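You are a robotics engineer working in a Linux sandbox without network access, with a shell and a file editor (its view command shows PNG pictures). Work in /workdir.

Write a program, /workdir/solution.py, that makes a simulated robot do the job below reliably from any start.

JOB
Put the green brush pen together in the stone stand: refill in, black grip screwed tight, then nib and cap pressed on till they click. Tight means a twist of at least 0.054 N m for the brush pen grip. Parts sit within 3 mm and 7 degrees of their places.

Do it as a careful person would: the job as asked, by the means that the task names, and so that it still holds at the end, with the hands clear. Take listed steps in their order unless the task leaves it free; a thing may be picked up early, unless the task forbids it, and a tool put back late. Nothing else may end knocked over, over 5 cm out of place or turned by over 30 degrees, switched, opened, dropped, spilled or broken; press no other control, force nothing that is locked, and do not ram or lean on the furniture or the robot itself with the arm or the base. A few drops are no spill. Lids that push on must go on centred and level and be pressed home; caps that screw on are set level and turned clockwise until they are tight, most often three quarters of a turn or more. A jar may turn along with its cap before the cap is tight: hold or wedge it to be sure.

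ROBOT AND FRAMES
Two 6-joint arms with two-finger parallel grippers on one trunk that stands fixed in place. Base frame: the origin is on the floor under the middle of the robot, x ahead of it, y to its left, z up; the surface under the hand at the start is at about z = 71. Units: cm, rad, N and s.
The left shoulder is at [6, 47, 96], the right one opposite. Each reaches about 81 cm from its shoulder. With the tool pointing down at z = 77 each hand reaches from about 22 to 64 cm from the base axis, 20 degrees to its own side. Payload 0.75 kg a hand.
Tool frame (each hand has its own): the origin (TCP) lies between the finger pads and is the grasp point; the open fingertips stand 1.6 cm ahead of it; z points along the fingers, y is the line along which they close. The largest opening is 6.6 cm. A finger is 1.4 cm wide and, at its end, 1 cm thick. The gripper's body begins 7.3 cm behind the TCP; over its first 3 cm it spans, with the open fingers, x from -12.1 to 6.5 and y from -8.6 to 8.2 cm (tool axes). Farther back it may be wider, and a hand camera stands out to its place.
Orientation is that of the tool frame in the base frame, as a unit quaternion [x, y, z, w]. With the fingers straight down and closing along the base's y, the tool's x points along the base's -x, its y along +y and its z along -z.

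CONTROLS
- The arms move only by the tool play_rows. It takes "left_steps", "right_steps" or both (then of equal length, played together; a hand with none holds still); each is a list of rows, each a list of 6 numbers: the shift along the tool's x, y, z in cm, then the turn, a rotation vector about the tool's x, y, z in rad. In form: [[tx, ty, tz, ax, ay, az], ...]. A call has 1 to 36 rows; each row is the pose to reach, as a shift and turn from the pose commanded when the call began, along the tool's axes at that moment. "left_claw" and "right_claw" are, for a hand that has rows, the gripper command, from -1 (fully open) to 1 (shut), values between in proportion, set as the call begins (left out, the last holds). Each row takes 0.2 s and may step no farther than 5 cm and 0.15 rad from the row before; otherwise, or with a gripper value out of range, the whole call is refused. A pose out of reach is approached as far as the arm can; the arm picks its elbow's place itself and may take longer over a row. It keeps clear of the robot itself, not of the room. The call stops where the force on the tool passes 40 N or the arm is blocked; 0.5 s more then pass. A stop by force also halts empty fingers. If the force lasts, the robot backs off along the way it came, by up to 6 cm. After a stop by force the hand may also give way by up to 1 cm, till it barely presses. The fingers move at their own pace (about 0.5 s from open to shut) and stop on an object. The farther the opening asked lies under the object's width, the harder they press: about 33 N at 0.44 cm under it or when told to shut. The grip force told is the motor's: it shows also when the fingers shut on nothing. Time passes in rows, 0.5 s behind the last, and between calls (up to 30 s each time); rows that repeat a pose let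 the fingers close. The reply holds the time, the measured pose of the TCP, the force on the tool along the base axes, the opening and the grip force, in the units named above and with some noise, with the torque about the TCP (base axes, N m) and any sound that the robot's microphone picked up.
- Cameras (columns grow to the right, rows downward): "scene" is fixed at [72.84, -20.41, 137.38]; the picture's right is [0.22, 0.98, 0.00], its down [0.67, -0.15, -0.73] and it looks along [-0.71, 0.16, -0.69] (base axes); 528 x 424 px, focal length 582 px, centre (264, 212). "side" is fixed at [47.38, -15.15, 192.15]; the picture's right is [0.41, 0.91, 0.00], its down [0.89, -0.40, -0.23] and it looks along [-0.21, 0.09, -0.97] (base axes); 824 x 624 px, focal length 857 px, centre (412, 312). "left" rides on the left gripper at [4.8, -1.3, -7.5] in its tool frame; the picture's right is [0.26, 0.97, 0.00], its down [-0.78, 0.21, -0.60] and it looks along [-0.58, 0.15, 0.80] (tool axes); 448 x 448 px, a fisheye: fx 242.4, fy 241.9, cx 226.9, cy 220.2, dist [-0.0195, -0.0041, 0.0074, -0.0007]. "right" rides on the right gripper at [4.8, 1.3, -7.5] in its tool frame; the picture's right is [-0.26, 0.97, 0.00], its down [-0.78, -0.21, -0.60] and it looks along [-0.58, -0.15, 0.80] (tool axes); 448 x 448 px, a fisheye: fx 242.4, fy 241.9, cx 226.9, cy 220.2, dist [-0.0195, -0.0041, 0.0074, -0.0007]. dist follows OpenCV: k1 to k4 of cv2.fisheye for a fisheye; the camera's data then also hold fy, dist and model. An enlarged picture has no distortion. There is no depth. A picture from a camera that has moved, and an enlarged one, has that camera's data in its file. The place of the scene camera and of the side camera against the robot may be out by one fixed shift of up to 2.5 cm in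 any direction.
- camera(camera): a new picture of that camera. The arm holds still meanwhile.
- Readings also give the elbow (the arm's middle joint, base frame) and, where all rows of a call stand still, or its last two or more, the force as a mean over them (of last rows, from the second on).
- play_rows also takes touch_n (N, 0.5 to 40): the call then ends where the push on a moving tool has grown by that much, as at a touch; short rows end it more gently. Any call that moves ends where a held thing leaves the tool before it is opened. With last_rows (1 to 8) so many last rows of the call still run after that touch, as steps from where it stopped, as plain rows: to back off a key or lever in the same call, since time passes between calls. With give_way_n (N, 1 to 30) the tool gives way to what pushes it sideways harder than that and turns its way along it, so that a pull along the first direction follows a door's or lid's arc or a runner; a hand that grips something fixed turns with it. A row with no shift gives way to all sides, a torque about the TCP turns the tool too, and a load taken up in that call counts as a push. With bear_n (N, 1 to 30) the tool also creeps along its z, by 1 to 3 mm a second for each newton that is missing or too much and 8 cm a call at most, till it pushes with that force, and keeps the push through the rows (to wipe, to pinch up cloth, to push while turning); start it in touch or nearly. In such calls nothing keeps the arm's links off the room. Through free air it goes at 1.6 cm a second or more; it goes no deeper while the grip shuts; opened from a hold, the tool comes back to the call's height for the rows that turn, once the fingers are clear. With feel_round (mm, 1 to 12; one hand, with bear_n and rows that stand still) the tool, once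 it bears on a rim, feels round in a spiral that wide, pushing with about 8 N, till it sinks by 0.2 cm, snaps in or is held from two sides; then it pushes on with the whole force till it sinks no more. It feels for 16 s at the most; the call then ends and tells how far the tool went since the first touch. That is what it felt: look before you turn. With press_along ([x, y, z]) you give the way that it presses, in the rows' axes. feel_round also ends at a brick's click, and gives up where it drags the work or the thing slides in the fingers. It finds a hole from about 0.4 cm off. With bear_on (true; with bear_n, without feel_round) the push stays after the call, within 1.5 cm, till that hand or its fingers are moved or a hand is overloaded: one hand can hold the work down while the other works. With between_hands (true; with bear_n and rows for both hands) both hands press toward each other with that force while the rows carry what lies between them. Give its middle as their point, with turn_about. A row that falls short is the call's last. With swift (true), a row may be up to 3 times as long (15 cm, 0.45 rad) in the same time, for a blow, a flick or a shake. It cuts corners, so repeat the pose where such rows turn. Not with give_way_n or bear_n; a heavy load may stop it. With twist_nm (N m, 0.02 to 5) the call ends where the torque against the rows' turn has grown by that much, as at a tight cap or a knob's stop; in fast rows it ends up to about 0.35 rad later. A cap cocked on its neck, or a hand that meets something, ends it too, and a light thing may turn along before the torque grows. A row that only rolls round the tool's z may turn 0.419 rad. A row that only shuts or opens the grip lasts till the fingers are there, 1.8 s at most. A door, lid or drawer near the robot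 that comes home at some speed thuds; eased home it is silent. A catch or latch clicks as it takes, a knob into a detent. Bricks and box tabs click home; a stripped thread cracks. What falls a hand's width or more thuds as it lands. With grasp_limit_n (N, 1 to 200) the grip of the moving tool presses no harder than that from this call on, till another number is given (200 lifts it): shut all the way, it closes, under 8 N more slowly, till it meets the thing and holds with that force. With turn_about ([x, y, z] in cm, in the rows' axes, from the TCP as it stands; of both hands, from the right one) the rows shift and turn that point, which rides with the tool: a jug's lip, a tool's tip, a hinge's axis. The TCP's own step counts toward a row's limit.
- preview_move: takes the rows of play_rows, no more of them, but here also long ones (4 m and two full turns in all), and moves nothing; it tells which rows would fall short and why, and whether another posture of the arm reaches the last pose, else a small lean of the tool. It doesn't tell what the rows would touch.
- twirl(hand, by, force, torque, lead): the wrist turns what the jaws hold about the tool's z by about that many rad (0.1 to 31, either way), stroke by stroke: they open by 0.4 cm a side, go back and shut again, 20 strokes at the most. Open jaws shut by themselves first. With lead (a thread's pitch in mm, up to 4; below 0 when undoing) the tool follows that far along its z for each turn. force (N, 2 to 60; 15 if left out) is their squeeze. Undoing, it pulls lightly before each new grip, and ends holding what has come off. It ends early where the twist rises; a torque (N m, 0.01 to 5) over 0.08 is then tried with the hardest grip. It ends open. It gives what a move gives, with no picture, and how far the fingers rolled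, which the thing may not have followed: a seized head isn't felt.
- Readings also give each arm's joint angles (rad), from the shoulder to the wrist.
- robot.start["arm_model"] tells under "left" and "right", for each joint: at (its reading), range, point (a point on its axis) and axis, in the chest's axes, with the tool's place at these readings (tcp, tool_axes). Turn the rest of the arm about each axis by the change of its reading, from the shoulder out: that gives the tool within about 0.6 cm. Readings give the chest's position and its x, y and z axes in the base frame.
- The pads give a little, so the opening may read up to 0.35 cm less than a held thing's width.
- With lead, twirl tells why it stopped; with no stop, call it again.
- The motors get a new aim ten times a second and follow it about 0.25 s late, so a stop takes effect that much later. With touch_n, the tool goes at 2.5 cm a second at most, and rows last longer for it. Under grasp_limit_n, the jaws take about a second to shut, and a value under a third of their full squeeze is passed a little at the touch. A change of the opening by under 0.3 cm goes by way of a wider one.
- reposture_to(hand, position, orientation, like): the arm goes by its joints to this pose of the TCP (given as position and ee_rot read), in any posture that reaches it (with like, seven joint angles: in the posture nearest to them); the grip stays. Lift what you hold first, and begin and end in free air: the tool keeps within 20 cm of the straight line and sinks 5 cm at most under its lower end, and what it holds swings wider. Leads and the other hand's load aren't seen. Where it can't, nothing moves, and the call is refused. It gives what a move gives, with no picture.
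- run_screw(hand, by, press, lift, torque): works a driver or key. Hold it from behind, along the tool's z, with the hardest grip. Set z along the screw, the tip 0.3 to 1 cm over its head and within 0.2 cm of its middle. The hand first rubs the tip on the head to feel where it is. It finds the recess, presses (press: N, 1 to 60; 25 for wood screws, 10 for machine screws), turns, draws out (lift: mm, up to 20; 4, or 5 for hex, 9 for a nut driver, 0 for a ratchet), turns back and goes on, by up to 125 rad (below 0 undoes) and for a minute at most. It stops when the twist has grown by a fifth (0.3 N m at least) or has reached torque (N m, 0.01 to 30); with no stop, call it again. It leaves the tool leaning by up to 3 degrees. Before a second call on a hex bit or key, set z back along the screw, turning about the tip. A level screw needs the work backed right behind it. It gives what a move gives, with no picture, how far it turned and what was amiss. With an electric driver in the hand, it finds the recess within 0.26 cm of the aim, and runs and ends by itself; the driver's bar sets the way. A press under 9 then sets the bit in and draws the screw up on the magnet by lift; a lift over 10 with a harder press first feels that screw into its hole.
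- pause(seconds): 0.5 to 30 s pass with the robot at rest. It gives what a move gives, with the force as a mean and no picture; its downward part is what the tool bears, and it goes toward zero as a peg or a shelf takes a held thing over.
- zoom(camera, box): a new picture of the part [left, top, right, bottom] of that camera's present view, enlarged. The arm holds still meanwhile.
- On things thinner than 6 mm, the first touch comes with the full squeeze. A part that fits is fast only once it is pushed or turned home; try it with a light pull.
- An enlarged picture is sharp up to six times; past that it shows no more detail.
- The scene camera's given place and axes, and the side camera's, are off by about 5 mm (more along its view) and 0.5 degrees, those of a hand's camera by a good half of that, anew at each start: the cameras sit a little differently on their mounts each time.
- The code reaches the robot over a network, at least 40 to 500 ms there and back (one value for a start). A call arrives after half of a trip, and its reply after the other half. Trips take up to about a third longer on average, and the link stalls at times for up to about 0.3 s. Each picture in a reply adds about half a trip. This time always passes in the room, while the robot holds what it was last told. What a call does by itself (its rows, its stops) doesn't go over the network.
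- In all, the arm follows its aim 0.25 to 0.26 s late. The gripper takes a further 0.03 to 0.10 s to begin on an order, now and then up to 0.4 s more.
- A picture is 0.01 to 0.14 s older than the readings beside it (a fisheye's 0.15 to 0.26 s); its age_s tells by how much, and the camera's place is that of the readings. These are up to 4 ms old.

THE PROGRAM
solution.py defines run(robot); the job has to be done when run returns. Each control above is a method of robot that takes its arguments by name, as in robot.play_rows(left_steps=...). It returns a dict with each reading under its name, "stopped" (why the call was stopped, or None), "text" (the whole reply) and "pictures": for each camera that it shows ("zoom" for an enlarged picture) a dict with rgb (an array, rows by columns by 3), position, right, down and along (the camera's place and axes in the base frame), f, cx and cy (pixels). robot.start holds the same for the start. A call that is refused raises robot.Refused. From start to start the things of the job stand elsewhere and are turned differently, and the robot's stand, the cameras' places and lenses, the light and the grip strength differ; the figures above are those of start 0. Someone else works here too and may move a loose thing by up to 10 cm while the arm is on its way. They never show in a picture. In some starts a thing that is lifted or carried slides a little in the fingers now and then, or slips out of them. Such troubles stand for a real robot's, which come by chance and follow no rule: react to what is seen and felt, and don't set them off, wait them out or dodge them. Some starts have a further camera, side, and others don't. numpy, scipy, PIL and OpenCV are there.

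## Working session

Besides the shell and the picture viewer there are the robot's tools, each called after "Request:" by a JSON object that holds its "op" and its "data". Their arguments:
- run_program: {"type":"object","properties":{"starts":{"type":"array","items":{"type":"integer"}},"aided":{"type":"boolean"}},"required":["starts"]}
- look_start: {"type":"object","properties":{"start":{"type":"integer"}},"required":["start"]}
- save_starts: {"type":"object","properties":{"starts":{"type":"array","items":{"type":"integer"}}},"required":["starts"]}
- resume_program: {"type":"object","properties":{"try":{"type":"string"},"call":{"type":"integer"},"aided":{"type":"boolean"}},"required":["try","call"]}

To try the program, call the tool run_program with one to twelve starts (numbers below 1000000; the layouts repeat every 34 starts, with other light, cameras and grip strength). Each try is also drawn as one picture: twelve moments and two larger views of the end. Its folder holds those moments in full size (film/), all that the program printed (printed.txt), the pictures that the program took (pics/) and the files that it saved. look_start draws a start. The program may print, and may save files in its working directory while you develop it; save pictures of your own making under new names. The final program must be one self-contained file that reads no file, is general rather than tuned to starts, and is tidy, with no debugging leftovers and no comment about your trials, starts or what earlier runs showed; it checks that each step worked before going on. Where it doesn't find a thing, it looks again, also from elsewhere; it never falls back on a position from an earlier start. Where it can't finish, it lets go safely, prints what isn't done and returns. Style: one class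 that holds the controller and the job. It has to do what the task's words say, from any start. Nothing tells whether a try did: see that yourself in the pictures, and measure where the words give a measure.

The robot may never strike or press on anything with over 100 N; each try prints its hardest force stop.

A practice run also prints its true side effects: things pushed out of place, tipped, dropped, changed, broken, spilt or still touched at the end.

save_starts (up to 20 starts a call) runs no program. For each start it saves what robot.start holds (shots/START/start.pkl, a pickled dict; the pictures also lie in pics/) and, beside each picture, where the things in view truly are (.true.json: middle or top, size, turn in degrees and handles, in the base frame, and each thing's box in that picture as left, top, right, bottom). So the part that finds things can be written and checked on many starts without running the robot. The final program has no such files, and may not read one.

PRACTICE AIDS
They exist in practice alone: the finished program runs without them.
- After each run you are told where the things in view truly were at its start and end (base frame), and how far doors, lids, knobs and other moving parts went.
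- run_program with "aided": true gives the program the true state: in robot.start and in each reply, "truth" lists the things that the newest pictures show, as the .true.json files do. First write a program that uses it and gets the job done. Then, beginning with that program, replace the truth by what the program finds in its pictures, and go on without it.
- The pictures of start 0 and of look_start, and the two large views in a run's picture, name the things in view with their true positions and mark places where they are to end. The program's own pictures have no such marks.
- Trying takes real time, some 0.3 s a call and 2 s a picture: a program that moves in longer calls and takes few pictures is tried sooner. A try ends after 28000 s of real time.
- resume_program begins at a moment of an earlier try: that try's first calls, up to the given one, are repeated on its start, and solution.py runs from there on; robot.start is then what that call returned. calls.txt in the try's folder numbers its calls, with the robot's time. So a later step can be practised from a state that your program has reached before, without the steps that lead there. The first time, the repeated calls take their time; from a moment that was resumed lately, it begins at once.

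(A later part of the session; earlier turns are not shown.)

```bash
cd /workdir && ls && wc -l src/* devx.py x1.py && cat mkx.sh mk.sh
```

```text
__pycache__
a1.py
a2.py
a3.py
a4.py
devx.py
dl.py
eng.py
g1.pkl
kin.py
mk.sh
mkx.sh
p1.pkl
p2.pkl
pf.py
pics
pm.py
runs
shots
solution.py
src
start0
v
vt.py
x1.py
   72 src/a_geom.py
   74 src/b_model.py
  276 src/c_vision.py
    3 src/d_tones.py
   92 src/e_arm.py
  320 src/f_ctrl.py
   59 devx.py
   55 x1.py
  951 total
cd /workdir; sh mk.sh; cat eng.py devx.py $1 > solution.py
cd /workdir; cat src/a_geom.py src/b_model.py src/c_vision.py src/d_tones.py src/e_arm.py src/f_ctrl.py > eng.py
```

```bash
cd /workdir && cat src/a_geom.py src/b_model.py src/c_vision.py src/d_tones.py
```

```text
"""Puts a brush pen together in its stone stand: refill, grip, nib and cap.

The arms' readings are degrees and millimetres off, so everything fine is measured
by fitting models of the stand, the parts and the fingers to the edges in the
pictures of the two hand cameras. Lengths are in cm, angles in rad, poses are 4 x 4.
"""
from types import SimpleNamespace as Record

import cv2
import numpy as np
from scipy.spatial import ConvexHull
from scipy.spatial.transform import Rotation

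UP = np.array([0.0, 0.0, 1.0])
DEG = np.pi / 180


# ---------------------------------------------------------------- poses

def unit(v):
    v = np.asarray(v, float)
    return v / (np.linalg.norm(v, axis=-1, keepdims=True) + 1e-12)


def turn(vector):
    """Rotation matrix of a rotation vector."""
    return cv2.Rodrigues(np.asarray(vector, float))[0]


def turn_of(matrix):
    return Rotation.from_matrix(matrix[:3, :3]).as_rotvec()


def pose(position=(0, 0, 0), rotation=None):
    T = np.eye(4)
    T[:3, 3] = position
    if rotation is not None:
        T[:3, :3] = rotation
    return T


def inverse(T):
    return pose(-T[:3, :3].T @ T[:3, 3], T[:3, :3].T)


def apply(T, points):
    return np.asarray(points, float) @ T[:3, :3].T + T[:3, 3]


def nudge(T, step):
    """T shifted by step[:3] and turned about its own origin by step[3:], in the outer axes."""
    return pose(T[:3, 3] + step[:3], turn(step[3:]) @ T[:3, :3])


def gap(A, B):
    """The step that nudges B onto A."""
    return np.r_[A[:3, 3] - B[:3, 3], turn_of(A[:3, :3] @ B[:3, :3].T)]


def align(a, b):
    """The least rotation that takes direction a to direction b."""
    a, b = unit(a), unit(b)
    axis = np.cross(a, b)
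    if np.linalg.norm(axis) < 1e-9 and a @ b < 0:
        axis = np.cross(a, [0.36, 0.48, 0.8])
    return turn(unit(axis) * np.arccos(np.clip(a @ b, -1, 1)))


def angle(a, b):
    return float(np.arccos(np.clip(unit(a) @ unit(b), -1, 1)))


# ---------------------------------------------------------------- shapes

TABLE, STONE, GREEN, BRASS, BLACK, WHITE, METAL = range(7)
COLOURS = [(150, 152, 155), (125, 112, 98), (28, 75, 45), (135, 100, 35), (26, 25, 25),
           (165, 160, 155), (32, 32, 33)]
TIP_X, TIP_Z = 0.36, 1.44            # middle of the fingertips' edge in the tool frame
FULL_WIDTH = 6.6


def shape(cones=(), rims=(), blocks=(), lines=(), sparse=1.0):
    """A body of cones (z0, r0, z1, r1, material) and convex blocks (corners, material), with
    the rims (z, r) and straight lines that show as edges."""
    return Record(cones=list(cones), rims=list(rims), lines=list(lines), sparse=sparse,
                  corners=[np.array(c, float) for c, _ in blocks],
                  blocks=[(np.unique(ConvexHull(c).equations.round(6), axis=0), m) for c, m in blocks])


def box(xs, ys, zs):
    return [(x, y, z) for x in xs for y in ys for z in zs]


def prism(corners, z0, z1):
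    """Corners and edges of an upright prism; the lower ring's edges come first."""
    low, high = ([(x, y, z) for x, y in corners] for z in (z0, z1))
    rings = [(ring[i - 1], ring[i]) for ring in (low, high) for i in range(len(corners))]
    return low + high, rings + list(zip(low, high))


def stand_shape():
    """The stand, with its origin on top at the barrel's hole and the groove on its -x side."""
    corners, lines = prism([(-7.6, -12), (3.6, -12), (3.6, 12), (-7.6, 12)], -4.6, 0)
    groove = [(-5 + end * 1.03 * np.cos(a), end * (8.85 + 1.03 * np.sin(a)), 0)
              for end in (1, -1) for a in np.linspace(0, np.pi, 7)]
    lines = lines[4:] + [(groove[i - 1], groove[i]) for i in range(len(groove))]
    return shape(blocks=[(corners, STONE)], lines=lines, sparse=1.5)


def barrel_shape():
    corners, lines = prism([(0.9 * np.cos(a), 0.9 * np.sin(a)) for a in np.arange(6) * np.pi / 3], 0, 8.22)
    return shape([(8.22, 0.69, 9.16, 0.69, BRASS)], [(8.22, 0.69), (9.16, 0.69)], [(corners, GREEN)], lines[6:])


def finger_shape(side):
    """A finger, from the plane of its tip's inner edge."""
    tip = [(x, side * y, TIP_Z) for x, y in ((-0.13, -0.02), (0.85, -0.02), (0.85, 0.13), (-0.13, 0.13))]
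    waist = [(x, side * y, -3.5) for x, y in ((-1.93, 0.48), (1.81, 0.48), (1.81, 2.35), (-1.93, 2.35))]
    root = box((-3.2, 2.6), (side * 0.7, side * 3.1), (-7.3, -5.0))
    lines = [(tip[i - 1], tip[i]) for i in range(4)]
    lines += [(a, 0.3 * np.array(a) + 0.7 * np.array(b)) for a, b in zip(tip, waist)]
    return shape(blocks=[(tip + waist, METAL), (waist + root, METAL)], lines=lines)


SHAPES = {
    "stand": stand_shape(),
    "barrel": barrel_shape(),
    "refill": shape([(0, 0.505, 10, 0.505, WHITE), (10, 0.4, 10.03, 0.4, BLACK)], [(0, 0.505), (10.03, 0.4)]),
    "grip": shape([(0, 0.885, 2.42, 0.885, BLACK), (2.42, 0.685, 3.8, 0.685, BLACK),
                   (3.8, 0.685, 4.52, 0.535, BLACK)], [(0, 0.885), (2.42, 0.885), (4.52, 0.535)]),
    "nib": shape([(0, 0.25, 1.5, 0.25, BLACK), (1.5, 0.476, 2.56, 0.476, BRASS),
                  (2.56, 0.476, 2.83, 0.37, BRASS), (2.83, 0.29, 3.25, 0.318, BLACK),
                  (3.25, 0.318, 3.86, 0.22, BLACK), (3.86, 0.22, 4.53, 0.02, BLACK)],
                 [(0, 0.25), (1.5, 0.476), (2.56, 0.476), (2.83, 0.29)]),
    "cap": shape([(0, 0.93, 5.58, 0.93, GREEN)], [(0, 0.93), (5.58, 0.93)]),
}
FINGERS = {side: finger_shape(side) for side in (1, -1)}
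PALM = shape(blocks=[(corners, METAL) for corners in (
    box((-3.7, 1.9), (-8.5, 8.5), (-11, -7.3)), box((1.9, 6.5), (-2.3, 2.3), (-10.2, -7.3)),
    box((-12.2, -3.7), (-2.6, 2.6), (-14.7, -9)), box((-4.2, 3), (-3.2, 3.2), (-23, -10)))])
PARTS = ("refill", "grip", "nib", "cap")
# Where each part's foot stands in the stand when it is in its own hole.
HOLES = {"barrel": (0, 0, -2.8), "refill": (0, 9.6, -2.4), "nib": (0, 5, -1.5),
         "grip": (0, -5, -0.7), "cap": (0, -9.6, -1.0)}


# ---------------------------------------------------------------- pictures

def tones(rgb):
    """Brightness, greenness and warmth; their differences don't depend on the light's colour."""
    r, g, b = np.moveaxis(np.log(np.asarray(rgb, np.float32) + 14), -1, 0)
    return np.stack([(r + g + b) / 3, (g - (r + b) / 2) * 0.8, (r - b) * 0.7], -1)


def make_view(picture, camera):
    given = pose(picture["position"], Rotation.from_matrix(
        np.array([picture["right"], picture["down"], picture["along"]]).T).as_matrix())
    return Record(camera=camera, given=given, rgb=picture["rgb"],
                  image=cv2.GaussianBlur(tones(picture["rgb"]), (0, 0), 0.7),
                  focal=np.array([picture["f"], picture.get("fy", picture["f"])]),
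                  centre=np.array([picture["cx"], picture["cy"]]) - 0.5,
                  dist=picture["dist"] if picture.get("model") == "fisheye" else None)


def project(view, points):
    """Pixels of points that are given in the camera's frame."""
    xy, z = points[..., :2], points[..., 2:]
    if view.dist is None:
        return view.centre + view.focal * xy / np.maximum(z, 1e-3)
    r = np.linalg.norm(xy, axis=-1, keepdims=True) + 1e-9
    theta = np.arctan2(r, z)
    bent = theta * np.polyval(np.r_[view.dist[::-1], 1], theta ** 2)
    return view.centre + view.focal * xy * bent / r


def rays(view, pixels):
    """Unit rays, in the camera's frame, through pixels."""
    xy = (np.asarray(pixels, float) - view.centre) / view.focal
    if view.dist is None:
        return unit(np.concatenate([xy, np.ones_like(xy[..., :1])], -1))
    bent = np.linalg.norm(xy, axis=-1, keepdims=True) + 1e-9
    theta = bent
    for _ in range(4):
        theta = bent / np.polyval(np.r_[view.dist[::-1], 1], theta ** 2)
    return np.concatenate([xy / bent * np.sin(theta), np.cos(theta)], -1)


def in_view(view, pixels, border=3):
    size = np.array(view.image.shape[1::-1])
    inside = np.all((pixels > border) & (pixels < size - 1 - border), -1)
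    if view.dist is not None:
        inside &= np.linalg.norm((pixels - view.centre) / view.focal, axis=-1) < 1.0
    return inside


def sample(image, pixels):
    flat = np.asarray(pixels, np.float32).reshape(-1, 2)
    grid = np.resize(flat, (-(-len(flat) // 1024), 1024, 2))
    values = cv2.remap(image, grid, None, cv2.INTER_LINEAR, borderMode=cv2.BORDER_REPLICATE)
    return values.reshape(grid.shape[0] * 1024, -1)[:len(flat)].reshape(*pixels.shape[:-1], -1)


def hit_cone(cone, origin, directions):
    """How far each ray goes to a capped cone (z0, r0, z1, r1) about the z axis."""
    z0, r0, z1, r1 = cone
    slope = (r1 - r0) / (z1 - z0)
    dx, dy, dz = directions.T
    r = r0 + slope * (origin[2] - z0)
    a = dx * dx + dy * dy - (slope * dz) ** 2
    b = origin[0] * dx + origin[1] * dy - r * slope * dz
    c = origin[0] ** 2 + origin[1] ** 2 - r * r
    best = np.full(len(dz), np.inf)
    with np.errstate(all="ignore"):
        root = np.sqrt(b * b - a * c)
        for t in ((-b - root) / a, (-b + root) / a):
            z = origin[2] + t * dz
            best = np.where((t > 0) & (z >= z0) & (z <= z1) & (t < best), t, best)
        for z, radius in ((z0, r0), (z1, r1)):
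            t = (z - origin[2]) / dz
            within = np.hypot(origin[0] + t * dx, origin[1] + t * dy) <= radius
            best = np.where((t > 0) & within & (t < best), t, best)
    return best


def hit_block(planes, origin, directions):
    """How far each ray goes to the convex solid with these outward planes."""
    rate = directions @ planes[:, :3].T
    with np.errstate(all="ignore"):
        t = -(planes[:, :3] @ origin + planes[:, 3]) / rate
    enter = np.where(rate < 0, t, -np.inf).max(1)
    leave = np.where(rate >= 0, t, np.inf).min(1)
    return np.where((enter < leave) & (enter > 0), enter, np.inf)


def cast(scene, eye, directions):
    """Distance, body number and material of what each ray from the camera pose `eye` meets."""
    depth = np.full(len(directions), np.inf)
    body = np.full(len(directions), -1)
    material = np.full(len(directions), TABLE)
    for number, (shape, T) in enumerate(scene.values()):
        local = inverse(T) @ eye
        origin, ways = local[:3, 3], directions @ local[:3, :3].T
        hits = [(hit_cone(cone, origin, ways), stuff) for *cone, stuff in shape.cones]
        hits += [(hit_block(planes, origin, ways), stuff) for planes, stuff in shape.blocks]
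        for t, stuff in hits:
            nearer = t < depth
            depth[nearer], body[nearer], material[nearer] = t[nearer], number, stuff
    return depth, body, material


def outline(shape, eye, spacing):
    """Points and directions of the edges that a shape may show to an eye in its frame."""
    lines = list(shape.lines)
    distance, heading = np.hypot(eye[0], eye[1]), np.arctan2(eye[1], eye[0])
    for z0, r0, z1, r1, _ in shape.cones:
        cosine = (r0 + (r1 - r0) / (z1 - z0) * (eye[2] - z0)) / (distance + 1e-9)
        if abs(cosine) < 1:
            for phi in heading + np.arccos(cosine) * np.array([-1, 1]):
                c, s = np.cos(phi), np.sin(phi)
                lines.append(([r0 * c, r0 * s, z0], [r1 * c, r1 * s, z1]))
    points, tangents = [np.zeros((0, 3))], [np.zeros((0, 3))]
    for a, b in np.array(lines, float):
        n = int(np.linalg.norm(b - a) / spacing) + 1
        points.append(a + np.outer((np.arange(n) + 0.5) / n, b - a))
        tangents.append(np.tile(unit(b - a), (n, 1)))
    for z, r in shape.rims:
        phi = np.linspace(0, 2 * np.pi, max(int(2 * np.pi * r / spacing), 8), endpoint=False)
        points.append(np.c_[r * np.cos(phi), r * np.sin(phi), np.full(len(phi), z)])
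        tangents.append(np.c_[-np.sin(phi), np.cos(phi), 0 * phi])
    return np.vstack(points), np.vstack(tangents)


def visible_edges(view, eye, scene, names, step=4.0):
    """The edge points of the named bodies that the view should show, with the change of tone
    that is expected across each."""
    found = []
    for name in names:
        shape, T = scene[name]
        local = inverse(eye) @ T
        spacing = step * shape.sparse * np.linalg.norm(local[:3, 3]) / view.focal[0]
        points, tangents = outline(shape, inverse(local)[:3, 3], max(spacing, 0.03))
        seen = apply(local, points)
        pixels = project(view, seen)
        along = project(view, apply(local, points + 0.01 * tangents)) - pixels
        keep = in_view(view, pixels) & (seen[:, 2] > 0.5)
        found.append((np.full(keep.sum(), list(scene).index(name)), points[keep], pixels[keep],
                      unit(along[keep])[:, ::-1] * [1, -1], np.linalg.norm(seen[keep], axis=1)))
    owner, points, pixels, normals, distance = map(np.concatenate, zip(*found))
    offsets = np.array([1.2, -1.2, 3.5, -3.5])[:, None, None]
    depth, body, material = (a.reshape(4, -1) for a in cast(
        scene, eye, rays(view, pixels + offsets * normals).reshape(-1, 3)))
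    slack = 0.25 + 5 * distance / view.focal[0]
    own = (body[:2] == owner) & (np.abs(depth[:2] - distance) < 3 * slack)
    hidden = (depth < distance - slack) & (body != owner)
    hidden[:2] |= np.all(depth[:2] < distance - slack, 0)
    crease = np.all(material[:2] == STONE, 0)
    keep = own.any(0) & ~hidden.any(0) & ((material[0] != material[1]) | crease)
    change = TONES[material[0]] - TONES[material[1]]
    keep &= crease | (np.linalg.norm(change, axis=1) > 0.05)
    change[:, 0] -= np.clip(change[:, 0], -0.35, 0.35)          # shade can undo a small step
    vague = crease | np.any(material[:2] == WHITE, 0) & (np.linalg.norm(change, axis=1) < 0.4)
    return Record(owner=owner[keep], points=points[keep], pixels=pixels[keep],
                  normals=normals[keep], change=change[keep], vague=vague[keep])


def strength(edges, difference):
    """How well measured changes of tone (..., edge, 3) suit the expected ones."""
    along = np.sum(difference * unit(edges.change), -1)
    size = np.linalg.norm(difference, axis=-1)
    return np.where(edges.vague, size, np.maximum(along, 0) * 0.8 + size * 0.2)


def find_edges(view, edges, reach):
    """For each edge point the offset along its normal to the likeliest edge in the picture,
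    and that edge's weight."""
    steps = np.arange(-reach - 1.5, reach + 1.51, 0.5)
    line = edges.pixels + steps[:, None, None] * edges.normals
    side = edges.normals[:, ::-1] * [1, -1]
    profile = sum(sample(view.image, line + k * side) for k in (-1.2, 0, 1.2)) / 3
    response = strength(edges, profile[4:] - profile[:-4])
    middle, at = response[1:-1], steps[3:-3, None]
    peak = (middle >= response[:-2]) & (middle > response[2:])
    enough = 0.03 + 0.2 * np.linalg.norm(edges.change, axis=1) * ~edges.vague
    quality = middle / (middle + enough)
    best = np.argmax(peak * quality * np.exp(-0.35 * (at / reach) ** 2), 0)
    column = np.arange(len(best))
    before, here, after = (response[best + k, column] for k in range(3))
    fine = np.clip(0.5 * (before - after) / np.minimum(before - 2 * here + after, -1e-6), -1, 1)
    weight = np.clip(quality[best, column] * 3.5 - 1, 0, 1) * peak[best, column]
    return at[best, 0] + 0.5 * fine, weight


def to_pixels(view, eye, scene, edges):
    pixels = np.zeros((len(edges.owner), 2))
    back = inverse(eye)
    for number, (_, T) in enumerate(scene.values()):
        mine = edges.owner == number
        if mine.any():
            pixels[mine] = project(view, apply(back @ T, edges.points[mine]))
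    return pixels


def fit(views, arrange, spread, names, start=None, reaches=(6, 4, 2.5, 2)):
    """Fits unknowns to the edges in several views.

    arrange(x) gives the cameras' poses and the scene {name: (shape, pose)}; spread is the prior
    standard deviation of each unknown about zero. A reach is in pixels of a view that has a
    focal length of 250; enlarged views search wider in proportion, less so at the end.
    """
    spread = np.asarray(spread, float)
    x = np.zeros(len(spread)) if start is None else np.array(start, float)
    for reach in reaches:
        eyes, scene = arrange(x)
        matches = []
        for view in views:
            edges = visible_edges(view, eyes[view.camera], scene, names)
            if len(edges.owner):
                wide = round(2 + (reach - 2) * max(1, view.focal[0] / 300) + 0.01, 0)
                matches.append((view, edges, *find_edges(view, edges, wide), wide))
        if not matches:
            return Record(x=x, cov=np.diag(spread ** 2), tally={})

        def misfit(values):
            cameras, bodies = arrange(values)
            return np.concatenate([
                np.sum((to_pixels(v, cameras[v.camera], bodies, e) - e.pixels) * e.normals, 1) - at
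                for v, e, at, _, _ in matches])

        weight = np.concatenate([m[3] for m in matches])
        width = np.concatenate([np.full(len(m[3]), m[4], float) for m in matches])
        residual = misfit(x)
        slopes = np.array([(misfit(x + 1e-4 * row) - residual) / 1e-4 for row in np.eye(len(x))]).T
        step = np.zeros(len(x))
        for tightness in (1.0, 0.6, 0.4, 0.3, 0.25, 0.25):
            left = residual + slopes @ step
            w = weight / (1 + (left / (tightness * width + 0.1)) ** 2) ** 2 / 4
            normal = slopes.T @ (slopes * w[:, None]) + np.diag(spread ** -2)
            step = -np.linalg.solve(normal, slopes.T @ (w * residual) + x / spread ** 2)
        x = x + step
    good = (weight > 0.3) & (np.abs(residual + slopes @ step) < 1.2)
    tally = {}
    keys = [(v.camera, list(scene)[n]) for v, e, *_ in matches for n in e.owner]
    for key, hit in zip(keys, good):
        tally[key] = tally.get(key, 0) + np.array([hit, 1])
    return Record(x=x, cov=np.linalg.inv(normal), tally=tally)


def share(result, camera=None, body=None):
    """The part of the expected edge points that a fit found, and how many those are."""
    found, expected = sum((n for (c, b), n in result.tally.items()
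                           if camera in (None, c) and body in (None, b)), np.zeros(2))
    return found / max(expected, 1), int(found)


def contrast(view, edges, pixels, normals, width):
    """How well the picture suits edges laid at each of many trial places (trial, edge, 2)."""
    difference = sample(view.image, pixels + width * normals) - sample(view.image, pixels - width * normals)
    size = np.linalg.norm(edges.change, axis=1) + 1e-6
    along = np.sum(difference * edges.change, -1) / size
    across = np.sqrt(np.maximum(np.sum(difference ** 2, -1) - along ** 2, 0))
    value = np.clip((along - 0.5 * across) / (0.5 * size), -0.3, 1)
    return np.sum(value * in_view(view, pixels) * ~edges.vague, -1) / max(np.sum(~edges.vague), 1)


def shake_fit(view, eye, scene, names, pivot, cov, rng):
    """The step of the camera about `pivot`, drawn from `cov`, that lays the edges best."""
    edges = visible_edges(view, eye, scene, names, step=6)
    points = np.zeros((len(edges.owner), 3))
    for number, (_, T) in enumerate(scene.values()):
        points[edges.owner == number] = apply(T, edges.points[edges.owner == number])
    if len(points) < 20:
        return np.zeros(6)
    mean, floor = np.zeros(6), cov * 0.03 ** 2
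    for width, tries in ((4, 3000), (3, 1200), (3, 800), (2, 600), (1.5, 400)):
        steps = rng.multivariate_normal(mean, cov, tries)
        moved = (points - pivot - steps[:, None, :3]) @ Rotation.from_rotvec(steps[:, 3:]).as_matrix() + pivot
        score = contrast(view, edges, project(view, apply(inverse(eye), moved)), edges.normals, width)
        best = steps[np.argsort(-score)[:25]]
        mean, cov = best.mean(0), np.cov(best.T) * 1.3 + floor
    return mean


TONES = tones(COLOURS)
```

```bash
cd /workdir && cat src/e_arm.py src/f_ctrl.py
```

```text
# ---------------------------------------------------------------- arms

HANDS = ("left", "right")
JOINTS = [0, 1, 3, 4, 5, 6]
WAIST, SHOULDER, ELBOW, FOREARM, PITCH, ROLL = range(6)
STIFFNESS = np.array([100, 140, 177, 30, 60, 10.0])                        # N m / rad
# How far a joint's command must lead it before friction lets it go back or forward.
LEADS = np.array([[-3.5, -24, -9, -3.5, -5, -4.5], [3.5, 10, 9, 3.5, 5, 4.5]]) * 1e-3
# Prior errors of an arm: joint zeros, shift and turn at the tool, shift and turn in the room.
ARM_ERRORS = np.r_[np.array([2, 2, 2, 3.5, 3, 2]) * DEG, [0.08] * 3, [0.3 * DEG] * 3,
                   [1.5] * 3, np.array([0.4, 0.4, 3]) * DEG]


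def make_arm(name, start):
    model = start["arm_model"][name]
    chest = pose(start["chest position"], Rotation.from_matrix(np.array(start["chest axes"]).T).as_matrix())
    rest = pose(model["tcp"], Rotation.from_matrix(np.array(model["tool_axes"]).T).as_matrix())
    read = read_pose(start, name)
    return Record(name=name, zero=np.array(model["at"])[JOINTS], limits=np.array(model["range"])[JOINTS],
                  axes=unit(np.array(model["axis"])[JOINTS]) @ chest[:3, :3].T,
                  points=apply(chest, np.array(model["point"])[JOINTS]), rest=chest @ rest,
                  command=read, leads=LEADS.copy(), errors=np.zeros(18), cov=np.diag(ARM_ERRORS ** 2),
                  mount=inverse(read) @ make_view(start["pictures"][name], name).given,
                  seen_at=read, holds=None, grasp=None)


def read_pose(reply, name):
    return pose(reply[name + "_position"], Rotation.from_quat(reply[name + "_ee_rot"]).as_matrix())


def forward(arm, q, errors=None):
    """The tool's pose and Jacobian at motor angles q: as read, or with `errors` as it truly is."""
    T = np.eye(4)
    axes, points = [], []
    for axis, point, by in zip(arm.axes, arm.points, q - arm.zero + (0 if errors is None else errors[:6])):
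        axes.append(T[:3, :3] @ axis)
        points.append(apply(T, point))
        R = turn(axis * by)
        T = T @ pose(point - R @ point, R)
    T = T @ arm.rest
    jacobian = np.vstack([np.cross(axes, T[:3, 3] - np.array(points)).T, np.array(axes).T])
    if errors is not None:
        T = nudge(T @ nudge(np.eye(4), errors[6:12]), errors[12:])
    return T, jacobian


def joints_for(arm, T, q, errors=None):
    """The motor angles near q that give the pose T, or None where there are none."""
    scale = np.array([1, 1, 1, 20, 20, 20.0])
    for _ in range(40):
        here, jacobian = forward(arm, q, errors)
        miss, J = gap(T, here) * scale, jacobian * scale[:, None]
        if np.abs(miss).max() < 1e-3:
            return q
        step = np.linalg.solve(J.T @ J + 0.02 * np.eye(6), J.T @ miss)
        q = q + step / max(1, np.abs(step).max() / 0.4)
    return None


def tool_axes(heading, lean):
    """Fingers down, leaning by `lean` so that they and the camera point along `heading`."""
    return turn(UP * heading) @ turn([0, np.pi - lean, 0])


def hand_bodies(name, T, width):
    bodies = {(name, side): (FINGERS[side], T @ pose([0, side * width / 2, 0])) for side in FINGERS}
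    bodies[name, 0] = (PALM, T)
    return bodies


def distance_to(bodies, points):
    """A lower bound of each point's distance from the blocks of these bodies."""
    return np.min([(apply(inverse(T), points) @ planes[:, :3].T + planes[:, 3]).max(-1)
                   for body, T in bodies for planes, _ in body.blocks], 0)


def beads(body, T):
    """Points along a part's axis, with its radius at each."""
    rows = [(0, 0, z, r) for z0, r0, z1, r1, _ in body.cones
            for z, r in np.linspace((z0, r0), (z1, r1), int((z1 - z0) / 0.5) + 2)]
    if body.blocks:
        rows += [(0, 0, z, 0.9) for z in np.arange(0, 8.3, 0.5)]
    rows = np.array(rows)
    return apply(T, rows[:, :3]), rows[:, 3]


def skin(bodies):
    """Points on and in the blocks of these bodies."""
    return np.vstack([apply(T, ((corners[:, None] + corners) / 2).reshape(-1, 3))
                      for body, T in bodies for corners in body.corners])


class Setback(Exception):
    """A step did not work out."""


class PenAssembly:
    """The controller of both arms, and the job."""

    def __init__(self, robot):
        self.robot = robot
        self.rng = np.random.default_rng(0)
        self.arms = {name: make_arm(name, robot.start) for name in HANDS}
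        self.places = {}                      # poses of the stand and of the parts not in a hand
        self.sounds = []
        self.note(robot.start)

    # ------------------------------------------------------------ readings

    def call(self, control, **arguments):
        reply = getattr(self.robot, control)(**arguments)
        if "left_position" in reply:
            self.note(reply)
        return reply

    def note(self, reply):
        self.reply = reply
        for name, arm in self.arms.items():
            motors = np.array(reply[name + "_joint angles"])[JOINTS]
            exact = joints_for(arm, read_pose(reply, name), motors)
            arm.q = motors if exact is None or np.abs(exact - motors).max() > 0.02 else exact
            arm.width = reply[name + "_gripper_width"]
            arm.force = np.array(reply[name + "_ft_force"])
            arm.torque = np.array(reply[name + "_wrist_torque"])

    @staticmethod
    def tool(arm):
        """The best estimate of where the tool truly is."""
        return forward(arm, arm.q, arm.errors)[0]

    def other(self, arm):
        return self.arms[HANDS[1 - HANDS.index(arm.name)]]

    def place_of(self, name):
        for arm in self.arms.values():
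            if arm.holds == name:
                return self.tool(arm) @ arm.grasp
        return self.places[name]

    # ------------------------------------------------------------ motion

    def play(self, arm, commands, width=None, **options):
        """Plays a list of motor commands; tells whether all of them ran."""
        if width is not None:
            options[arm.name + "_claw"] = float(np.clip(1 - 2 * width / FULL_WIDTH, -1, 1))
        poses, last = [], arm.command
        for q in commands:
            T = forward(arm, q)[0]
            step = gap(T, last)
            pieces = int(max(np.linalg.norm(step[:3]) / 4.5, np.linalg.norm(step[3:]) / 0.14)) + 1
            poses += [nudge(last, step * (i + 1) / pieces) for i in range(pieces)]
            last = T
        for first in range(0, len(poses), 36):
            local = [inverse(arm.command) @ T for T in poses[first:first + 36]]
            rows = [[*map(float, T[:3, 3]), *map(float, turn_of(T))] for T in local]
            reply = self.call("play_rows", **{arm.name + "_steps": rows}, **options)
            arm.command = arm.command @ local[-1]
            if reply["stopped"] or "short by" in reply["text"]:
                self.recover_command(arm)
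                return False
        return True

    def recover_command(self, arm):
        """After a call that ended early, works out the command from the motors' torques."""
        T, jacobian = forward(arm, arm.q)
        wrench = np.r_[arm.force / 100, arm.torque - np.cross(0.2 * T[:3, 2], arm.force)]
        lead = np.clip(-jacobian.T @ wrench / STIFFNESS, -0.05, 0.05)
        arm.command = forward(arm, arm.q + lead + arm.leads.mean(0) * 0.5)[0]

    def follow(self, arm, path, width=None, learn=True, load=0, **options):
        """Takes the motors along a path of angles. Each command leads its joint by what friction
        holds back, and ends in the middle of that play so that nothing creeps."""
        middle, half = arm.leads.mean(0), (arm.leads[1] - arm.leads[0]) / 2
        speed = np.diff([arm.q, *path], axis=0)
        travel = np.abs(speed).sum(0)
        ways = np.clip(speed / 2e-4, -1, 1)
        commands = [q + middle + half * way + load for q, way in zip(path, ways)]
        commands += [commands[-1]] * 4 + [path[-1] + middle + load]
        done = self.play(arm, commands, width, **options)
        if done and learn:
            for j in np.flatnonzero((np.abs(ways[-1]) == 1) & (travel > 1e-3)):
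                side = int(ways[-1][j] > 0)
                lead = arm.leads[side, j] + 0.5 * np.clip(path[-1][j] - arm.q[j], -0.01, 0.01)
                arm.leads[side, j] = np.clip(lead, *np.sort(LEADS[side, j] * np.array([0.1, 2.2])))
        return done

    def path_to(self, arm, goals, pace=2.5, q=None):
        """Motor angles along straight lines through the goals, or None if they can't be followed."""
        q = arm.q if q is None else q
        last, path = forward(arm, q, arm.errors)[0], []
        for goal in goals:
            step = gap(goal, last)
            rows = int(max(np.linalg.norm(step[:3]), 22 * np.linalg.norm(step[3:])) / pace) + 1
            for i in range(rows):
                q = joints_for(arm, nudge(last, step * (i + 1) / rows), q, arm.errors)
                if q is None or np.any(q < arm.limits[:, 0] + 0.04) or np.any(q > arm.limits[:, 1] - 0.04):
                    return None
                path.append(q)
            last = goal
        return path

    def go(self, arm, *goals, pace=2.5, **options):
        path = self.path_to(arm, goals, pace)
        if path is None:
            raise Setback(f"the {arm.name} hand can't reach where it has to go")
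        return self.follow(arm, path, **options)

    def fine_path(self, arm, point, shift, pace):
        """Moves a point of the hand by shoulder and wrist alone. The other joints stay stuck,
        which is far more exact, at the price of a slight turn of the tool."""
        local = apply(inverse(self.tool(arm)), point)
        level = abs(shift[2]) < 0.06
        joints = [FOREARM, PITCH] if level else [SHOULDER, FOREARM, PITCH]
        axes = slice(2 if level else 3)
        rows = int(np.linalg.norm(shift) / pace) + 1
        q, path = arm.q.copy(), []
        for i in range(rows):
            for _ in range(3):
                T, J = forward(arm, q, arm.errors)
                here = apply(T, local)
                J = J[:3] + np.cross(J[3:].T, here - T[:3, 3]).T
                q[joints] += np.linalg.solve(J[axes, joints], (point + shift * (i + 1) / rows - here)[axes])
            path.append(q.copy())
        return path

    def settle(self, arm, goal, local, within=0.04, height=0.1, turned=1.2 * DEG, tries=6):
        """Brings the tool's point `local` to where it is in the pose `goal`, by the readings."""
        for attempt in range(tries + 1):
            T = self.tool(arm)
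            miss = apply(goal, local) - apply(T, local)
            askew = np.linalg.norm(gap(goal, T)[3:]) > turned + 0.5 * DEG * attempt
            if not askew and np.linalg.norm(miss[:2]) < within and abs(miss[2]) < height:
                return True
            if attempt == tries:
                return False
            if askew or np.linalg.norm(miss[:2]) > 0.45 or abs(miss[2]) > 1.5:
                self.go(arm, goal, pace=0.8)
            else:
                miss[2] *= abs(miss[2]) >= height
                self.follow(arm, self.fine_path(arm, apply(T, local), miss, 0.3))

    def set_width(self, arm, width, **options):
        """Moves the fingers while the arm's command stands."""
        self.call("play_rows", **{arm.name + "_steps": [[0.0] * 6] * 3,
                                  arm.name + "_claw": float(np.clip(1 - 2 * width / FULL_WIDTH, -1, 1))},
                  **options)

    # ------------------------------------------------------------ seeing

    def shoot(self, arm, at=None, span=5.0):
        """A picture of the hand's camera; with `at`, enlarged to about `span` cm round that point."""
        if at is None:
            return make_view(self.call("camera", camera=arm.name)["pictures"][arm.name], arm.name)
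        whole = make_view(self.robot.start["pictures"][arm.name], arm.name)
        seen = apply(inverse(self.tool(arm) @ arm.mount), at)
        half = np.clip(whole.focal[0] * span / 2 / np.linalg.norm(seen), 36, 130)
        middle = np.clip(project(whole, seen), half + 1, np.array(whole.rgb.shape[1::-1]) - half - 1)
        reply = self.call("zoom", camera=arm.name, box=[*map(float, middle - half), *map(float, middle + half)])
        return make_view(reply["pictures"]["zoom"], arm.name)

    def scene(self, tools=None, places=None, grasps=None):
        """All bodies, with the given poses of tools, parts and grasps in place of the known ones."""
        bodies = {name: (SHAPES[name], T) for name, T in {**self.places, **(places or {})}.items()}
        for name, arm in self.arms.items():
            T = tools[name] if tools and name in tools else self.tool(arm)
            if arm.holds:
                bodies[arm.holds] = (SHAPES[arm.holds], T @ (grasps or {}).get(arm.holds, arm.grasp))
            bodies.update(hand_bodies(name, T, arm.width))
        return bodies

    def calibrate_mount(self, arm, views):
        """Finds how the camera truly sits on the hand from the fingers in its pictures."""
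        bodies = hand_bodies(arm.name, np.eye(4), arm.width)

        def arrange(x):
            return {arm.name: nudge(arm.mount, x)}, bodies

        results = [fit(views, arrange, [0.3, 0.3, 0.4] + [0.25 * DEG] * 3, [(arm.name, 1), (arm.name, -1)],
                       start=[0, 0, z, 0, 0, 0], reaches=(14, 10, 6, 4, 2.5, 2)) for z in (0, -0.6, 0.6)]
        best = max(results, key=lambda result: share(result)[0])
        if share(best)[0] > 0.6:
            arm.mount = nudge(arm.mount, best.x)
        return share(best)[0] > 0.6

    def pose_doubt(self, arm):
        """The tool pose's slopes against the arm's errors, and the covariance of those errors."""
        T = self.tool(arm)
        moved = gap(forward(arm, arm.q)[0], arm.seen_at)
        way = min(np.linalg.norm(moved[:3]) + 15 * np.linalg.norm(moved[3:]), 30)
        drift = np.r_[np.zeros(12), [0.02 + 0.003 * way] * 3, [0.001 + 0.00012 * way] * 3]
        slopes = np.array([gap(forward(arm, arm.q, arm.errors + 1e-5 * row)[0], T) / 1e-5
                           for row in np.eye(18)]).T
        return slopes, arm.cov + np.diag(drift ** 2)

    def measure(self, views, loose=None, reaches=(6, 4, 2.5, 2), keep=True):
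        """Fits the hands that took these views, and the parts in `loose` {name: (cm, rad)}.
        A fit that matches the pictures is taken over."""
        loose = loose or {}
        arms = [self.arms[name] for name in HANDS if any(v.camera == name for v in views)]
        tools = {name: self.tool(arm) for name, arm in self.arms.items()}
        doubts = [self.pose_doubt(arm) for arm in arms]
        roots = [np.linalg.cholesky(H @ P @ H.T) for H, P in doubts]
        held = {arm.holds: arm for arm in self.arms.values() if arm.holds}
        spread, start = [1.0] * 6 * len(arms), np.zeros(6 * (len(arms) + len(loose)))
        for name, (shift, tilt) in loose.items():
            spread += [*np.broadcast_to(shift, 3), tilt, tilt, 0.05 if name == "barrel" else 1e-4]

        def poses(x):
            x = x.reshape(-1, 6)
            moved = {**tools, **{arm.name: nudge(tools[arm.name], root @ z) for arm, root, z in zip(arms, roots, x)}}
            places, grasps = {}, {}
            for name, step in zip(loose, x[len(arms):]):
                if name in held:
                    pivot = pose([0, 0, apply(inverse(held[name].grasp), [TIP_X, 0, TIP_Z])[2]])
                    grasps[name] = held[name].grasp @ pivot @ nudge(np.eye(4), step) @ inverse(pivot)
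                else:
                    places[name] = self.places[name] @ nudge(np.eye(4), step)
            return moved, places, grasps

        def arrange(x):
            moved, places, grasps = poses(x)
            return {arm.name: moved[arm.name] @ arm.mount for arm in arms}, self.scene(moved, places, grasps)

        names = [*self.places, *held]
        for k, (arm, root) in enumerate(zip(arms, roots)):
            if np.linalg.norm(root[:3]) + 20 * np.linalg.norm(root[3:]) > 0.6:
                view = min((v for v in views if v.camera == arm.name), key=lambda v: v.focal[0])
                step = shake_fit(view, tools[arm.name] @ arm.mount, self.scene(), names,
                                 tools[arm.name][:3, 3], root @ root.T, self.rng)
                start[6 * k:6 * k + 6] = np.linalg.solve(root, step)
        result = fit(views, arrange, spread, names, start, reaches)
        result.good = all(share(result, arm.name)[0] > 0.45 and share(result, arm.name)[1] > 30 for arm in arms)
        if result.good and keep:
            for k, (arm, root, (H, P)) in enumerate(zip(arms, roots, doubts)):
                mine = slice(6 * k, 6 * k + 6)
                gain = P @ H.T @ np.linalg.inv(root.T)
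                wanted = nudge(tools[arm.name], root @ result.x[mine])
                arm.errors = arm.errors + gain @ result.x[mine]
                arm.errors[12:] += gap(wanted, self.tool(arm))
                arm.cov = P - gain @ (np.eye(6) - result.cov[mine, mine]) @ gain.T
                arm.seen_at = forward(arm, arm.q)[0]
            _, places, grasps = poses(result.x)
            self.places.update(places)
            for name, grasp in grasps.items():
                held[name].grasp = grasp
        return result

    # ------------------------------------------------------------ planning

    def bearing(self, arm, point):
        """The heading from the arm's shoulder to a point."""
        way = np.asarray(point) - arm.points[SHOULDER] - arm.errors[12:15]
        return np.arctan2(way[1], way[0])

    def posture(self, arm, T):
        """The motor angles for a tool pose if the arm works well there, else None."""
        seed = arm.zero.copy()
        seed[1:] = 0.4, 1.4, 0, 1.0, 0
        home = forward(arm, seed)[0]
        seed[WAIST] += (self.bearing(arm, T[:3, 3]) - self.bearing(arm, home[:3, 3])) * arm.axes[WAIST][2]
        home = forward(arm, seed)[0]
        seed[ROLL] += gap(T, home)[5] * forward(arm, seed)[1][5, ROLL]
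        q = joints_for(arm, T, seed, arm.errors)
        if q is None or np.any(q < arm.limits[:, 0] + 0.12) or np.any(q > arm.limits[:, 1] - 0.12):
            return None
        return q if q[ELBOW] > 0.45 and q[PITCH] > 0.35 else None

    def clearance(self, arm, T, width, but=()):
        """How far the hand at T stays from the parts that stand about."""
        bodies = list(hand_bodies(arm.name, T, width).values())
        room = [np.inf]
        for name, place in self.places.items():
            if name != "stand" and name not in but:
                points, radii = beads(SHAPES[name], place)
                room.append(np.min(distance_to(bodies, points) - radii))
        return min(room)

    @staticmethod
    def hands_apart(A, B):
        """The room between two hands at these poses."""
        one, two = (list(hand_bodies("", T, FULL_WIDTH).values()) for T in (A, B))
        return min(distance_to(one, skin(two)).min(), distance_to(two, skin(one)).min())

    @staticmethod
    def pinch_pose(point, heading, lean, across=TIP_X):
        """The tool pose that has the fingertips' edge at `point`."""
        R = tool_axes(heading, lean)
        return pose(point - R @ [across, 0, TIP_Z], R)

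    def watch_pose(self, arm, point, busy):
        """A pose from which the arm's camera sees `point` from the side, clear of the other
        hand's poses `busy`."""
        best = None
        facing = np.arctan2(*(-busy[0][1::-1, 0]))
        for swing in np.array([0, 15, -15, 30, -30, 45, -45]) * DEG:
            heading = self.bearing(arm, point) + swing
            for lean in np.array([35, 25, 15]) * DEG:
                for back in (13, 16, 19, 23):
                    way = np.array([np.cos(heading), np.sin(heading), 0])
                    T = pose(point - back * way, tool_axes(heading, lean))
                    T[2, 3] = max(point[2] + 1.0, self.places["stand"][2, 3] + 6)
                    cost = back + 12 * abs(np.cos(heading - facing)) - 5 * lean + 2 * abs(swing)
                    if best and cost >= best[0]:
                        continue
                    q = self.posture(arm, T)
                    if (q is not None and self.clearance(arm, T, FULL_WIDTH) > 2.5
                            and all(self.hands_apart(T, B) > 3.5 for B in busy)):
                        best = cost, T
        if best is None:
            raise Setback("there is no place to watch from")
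        return best[1]
```

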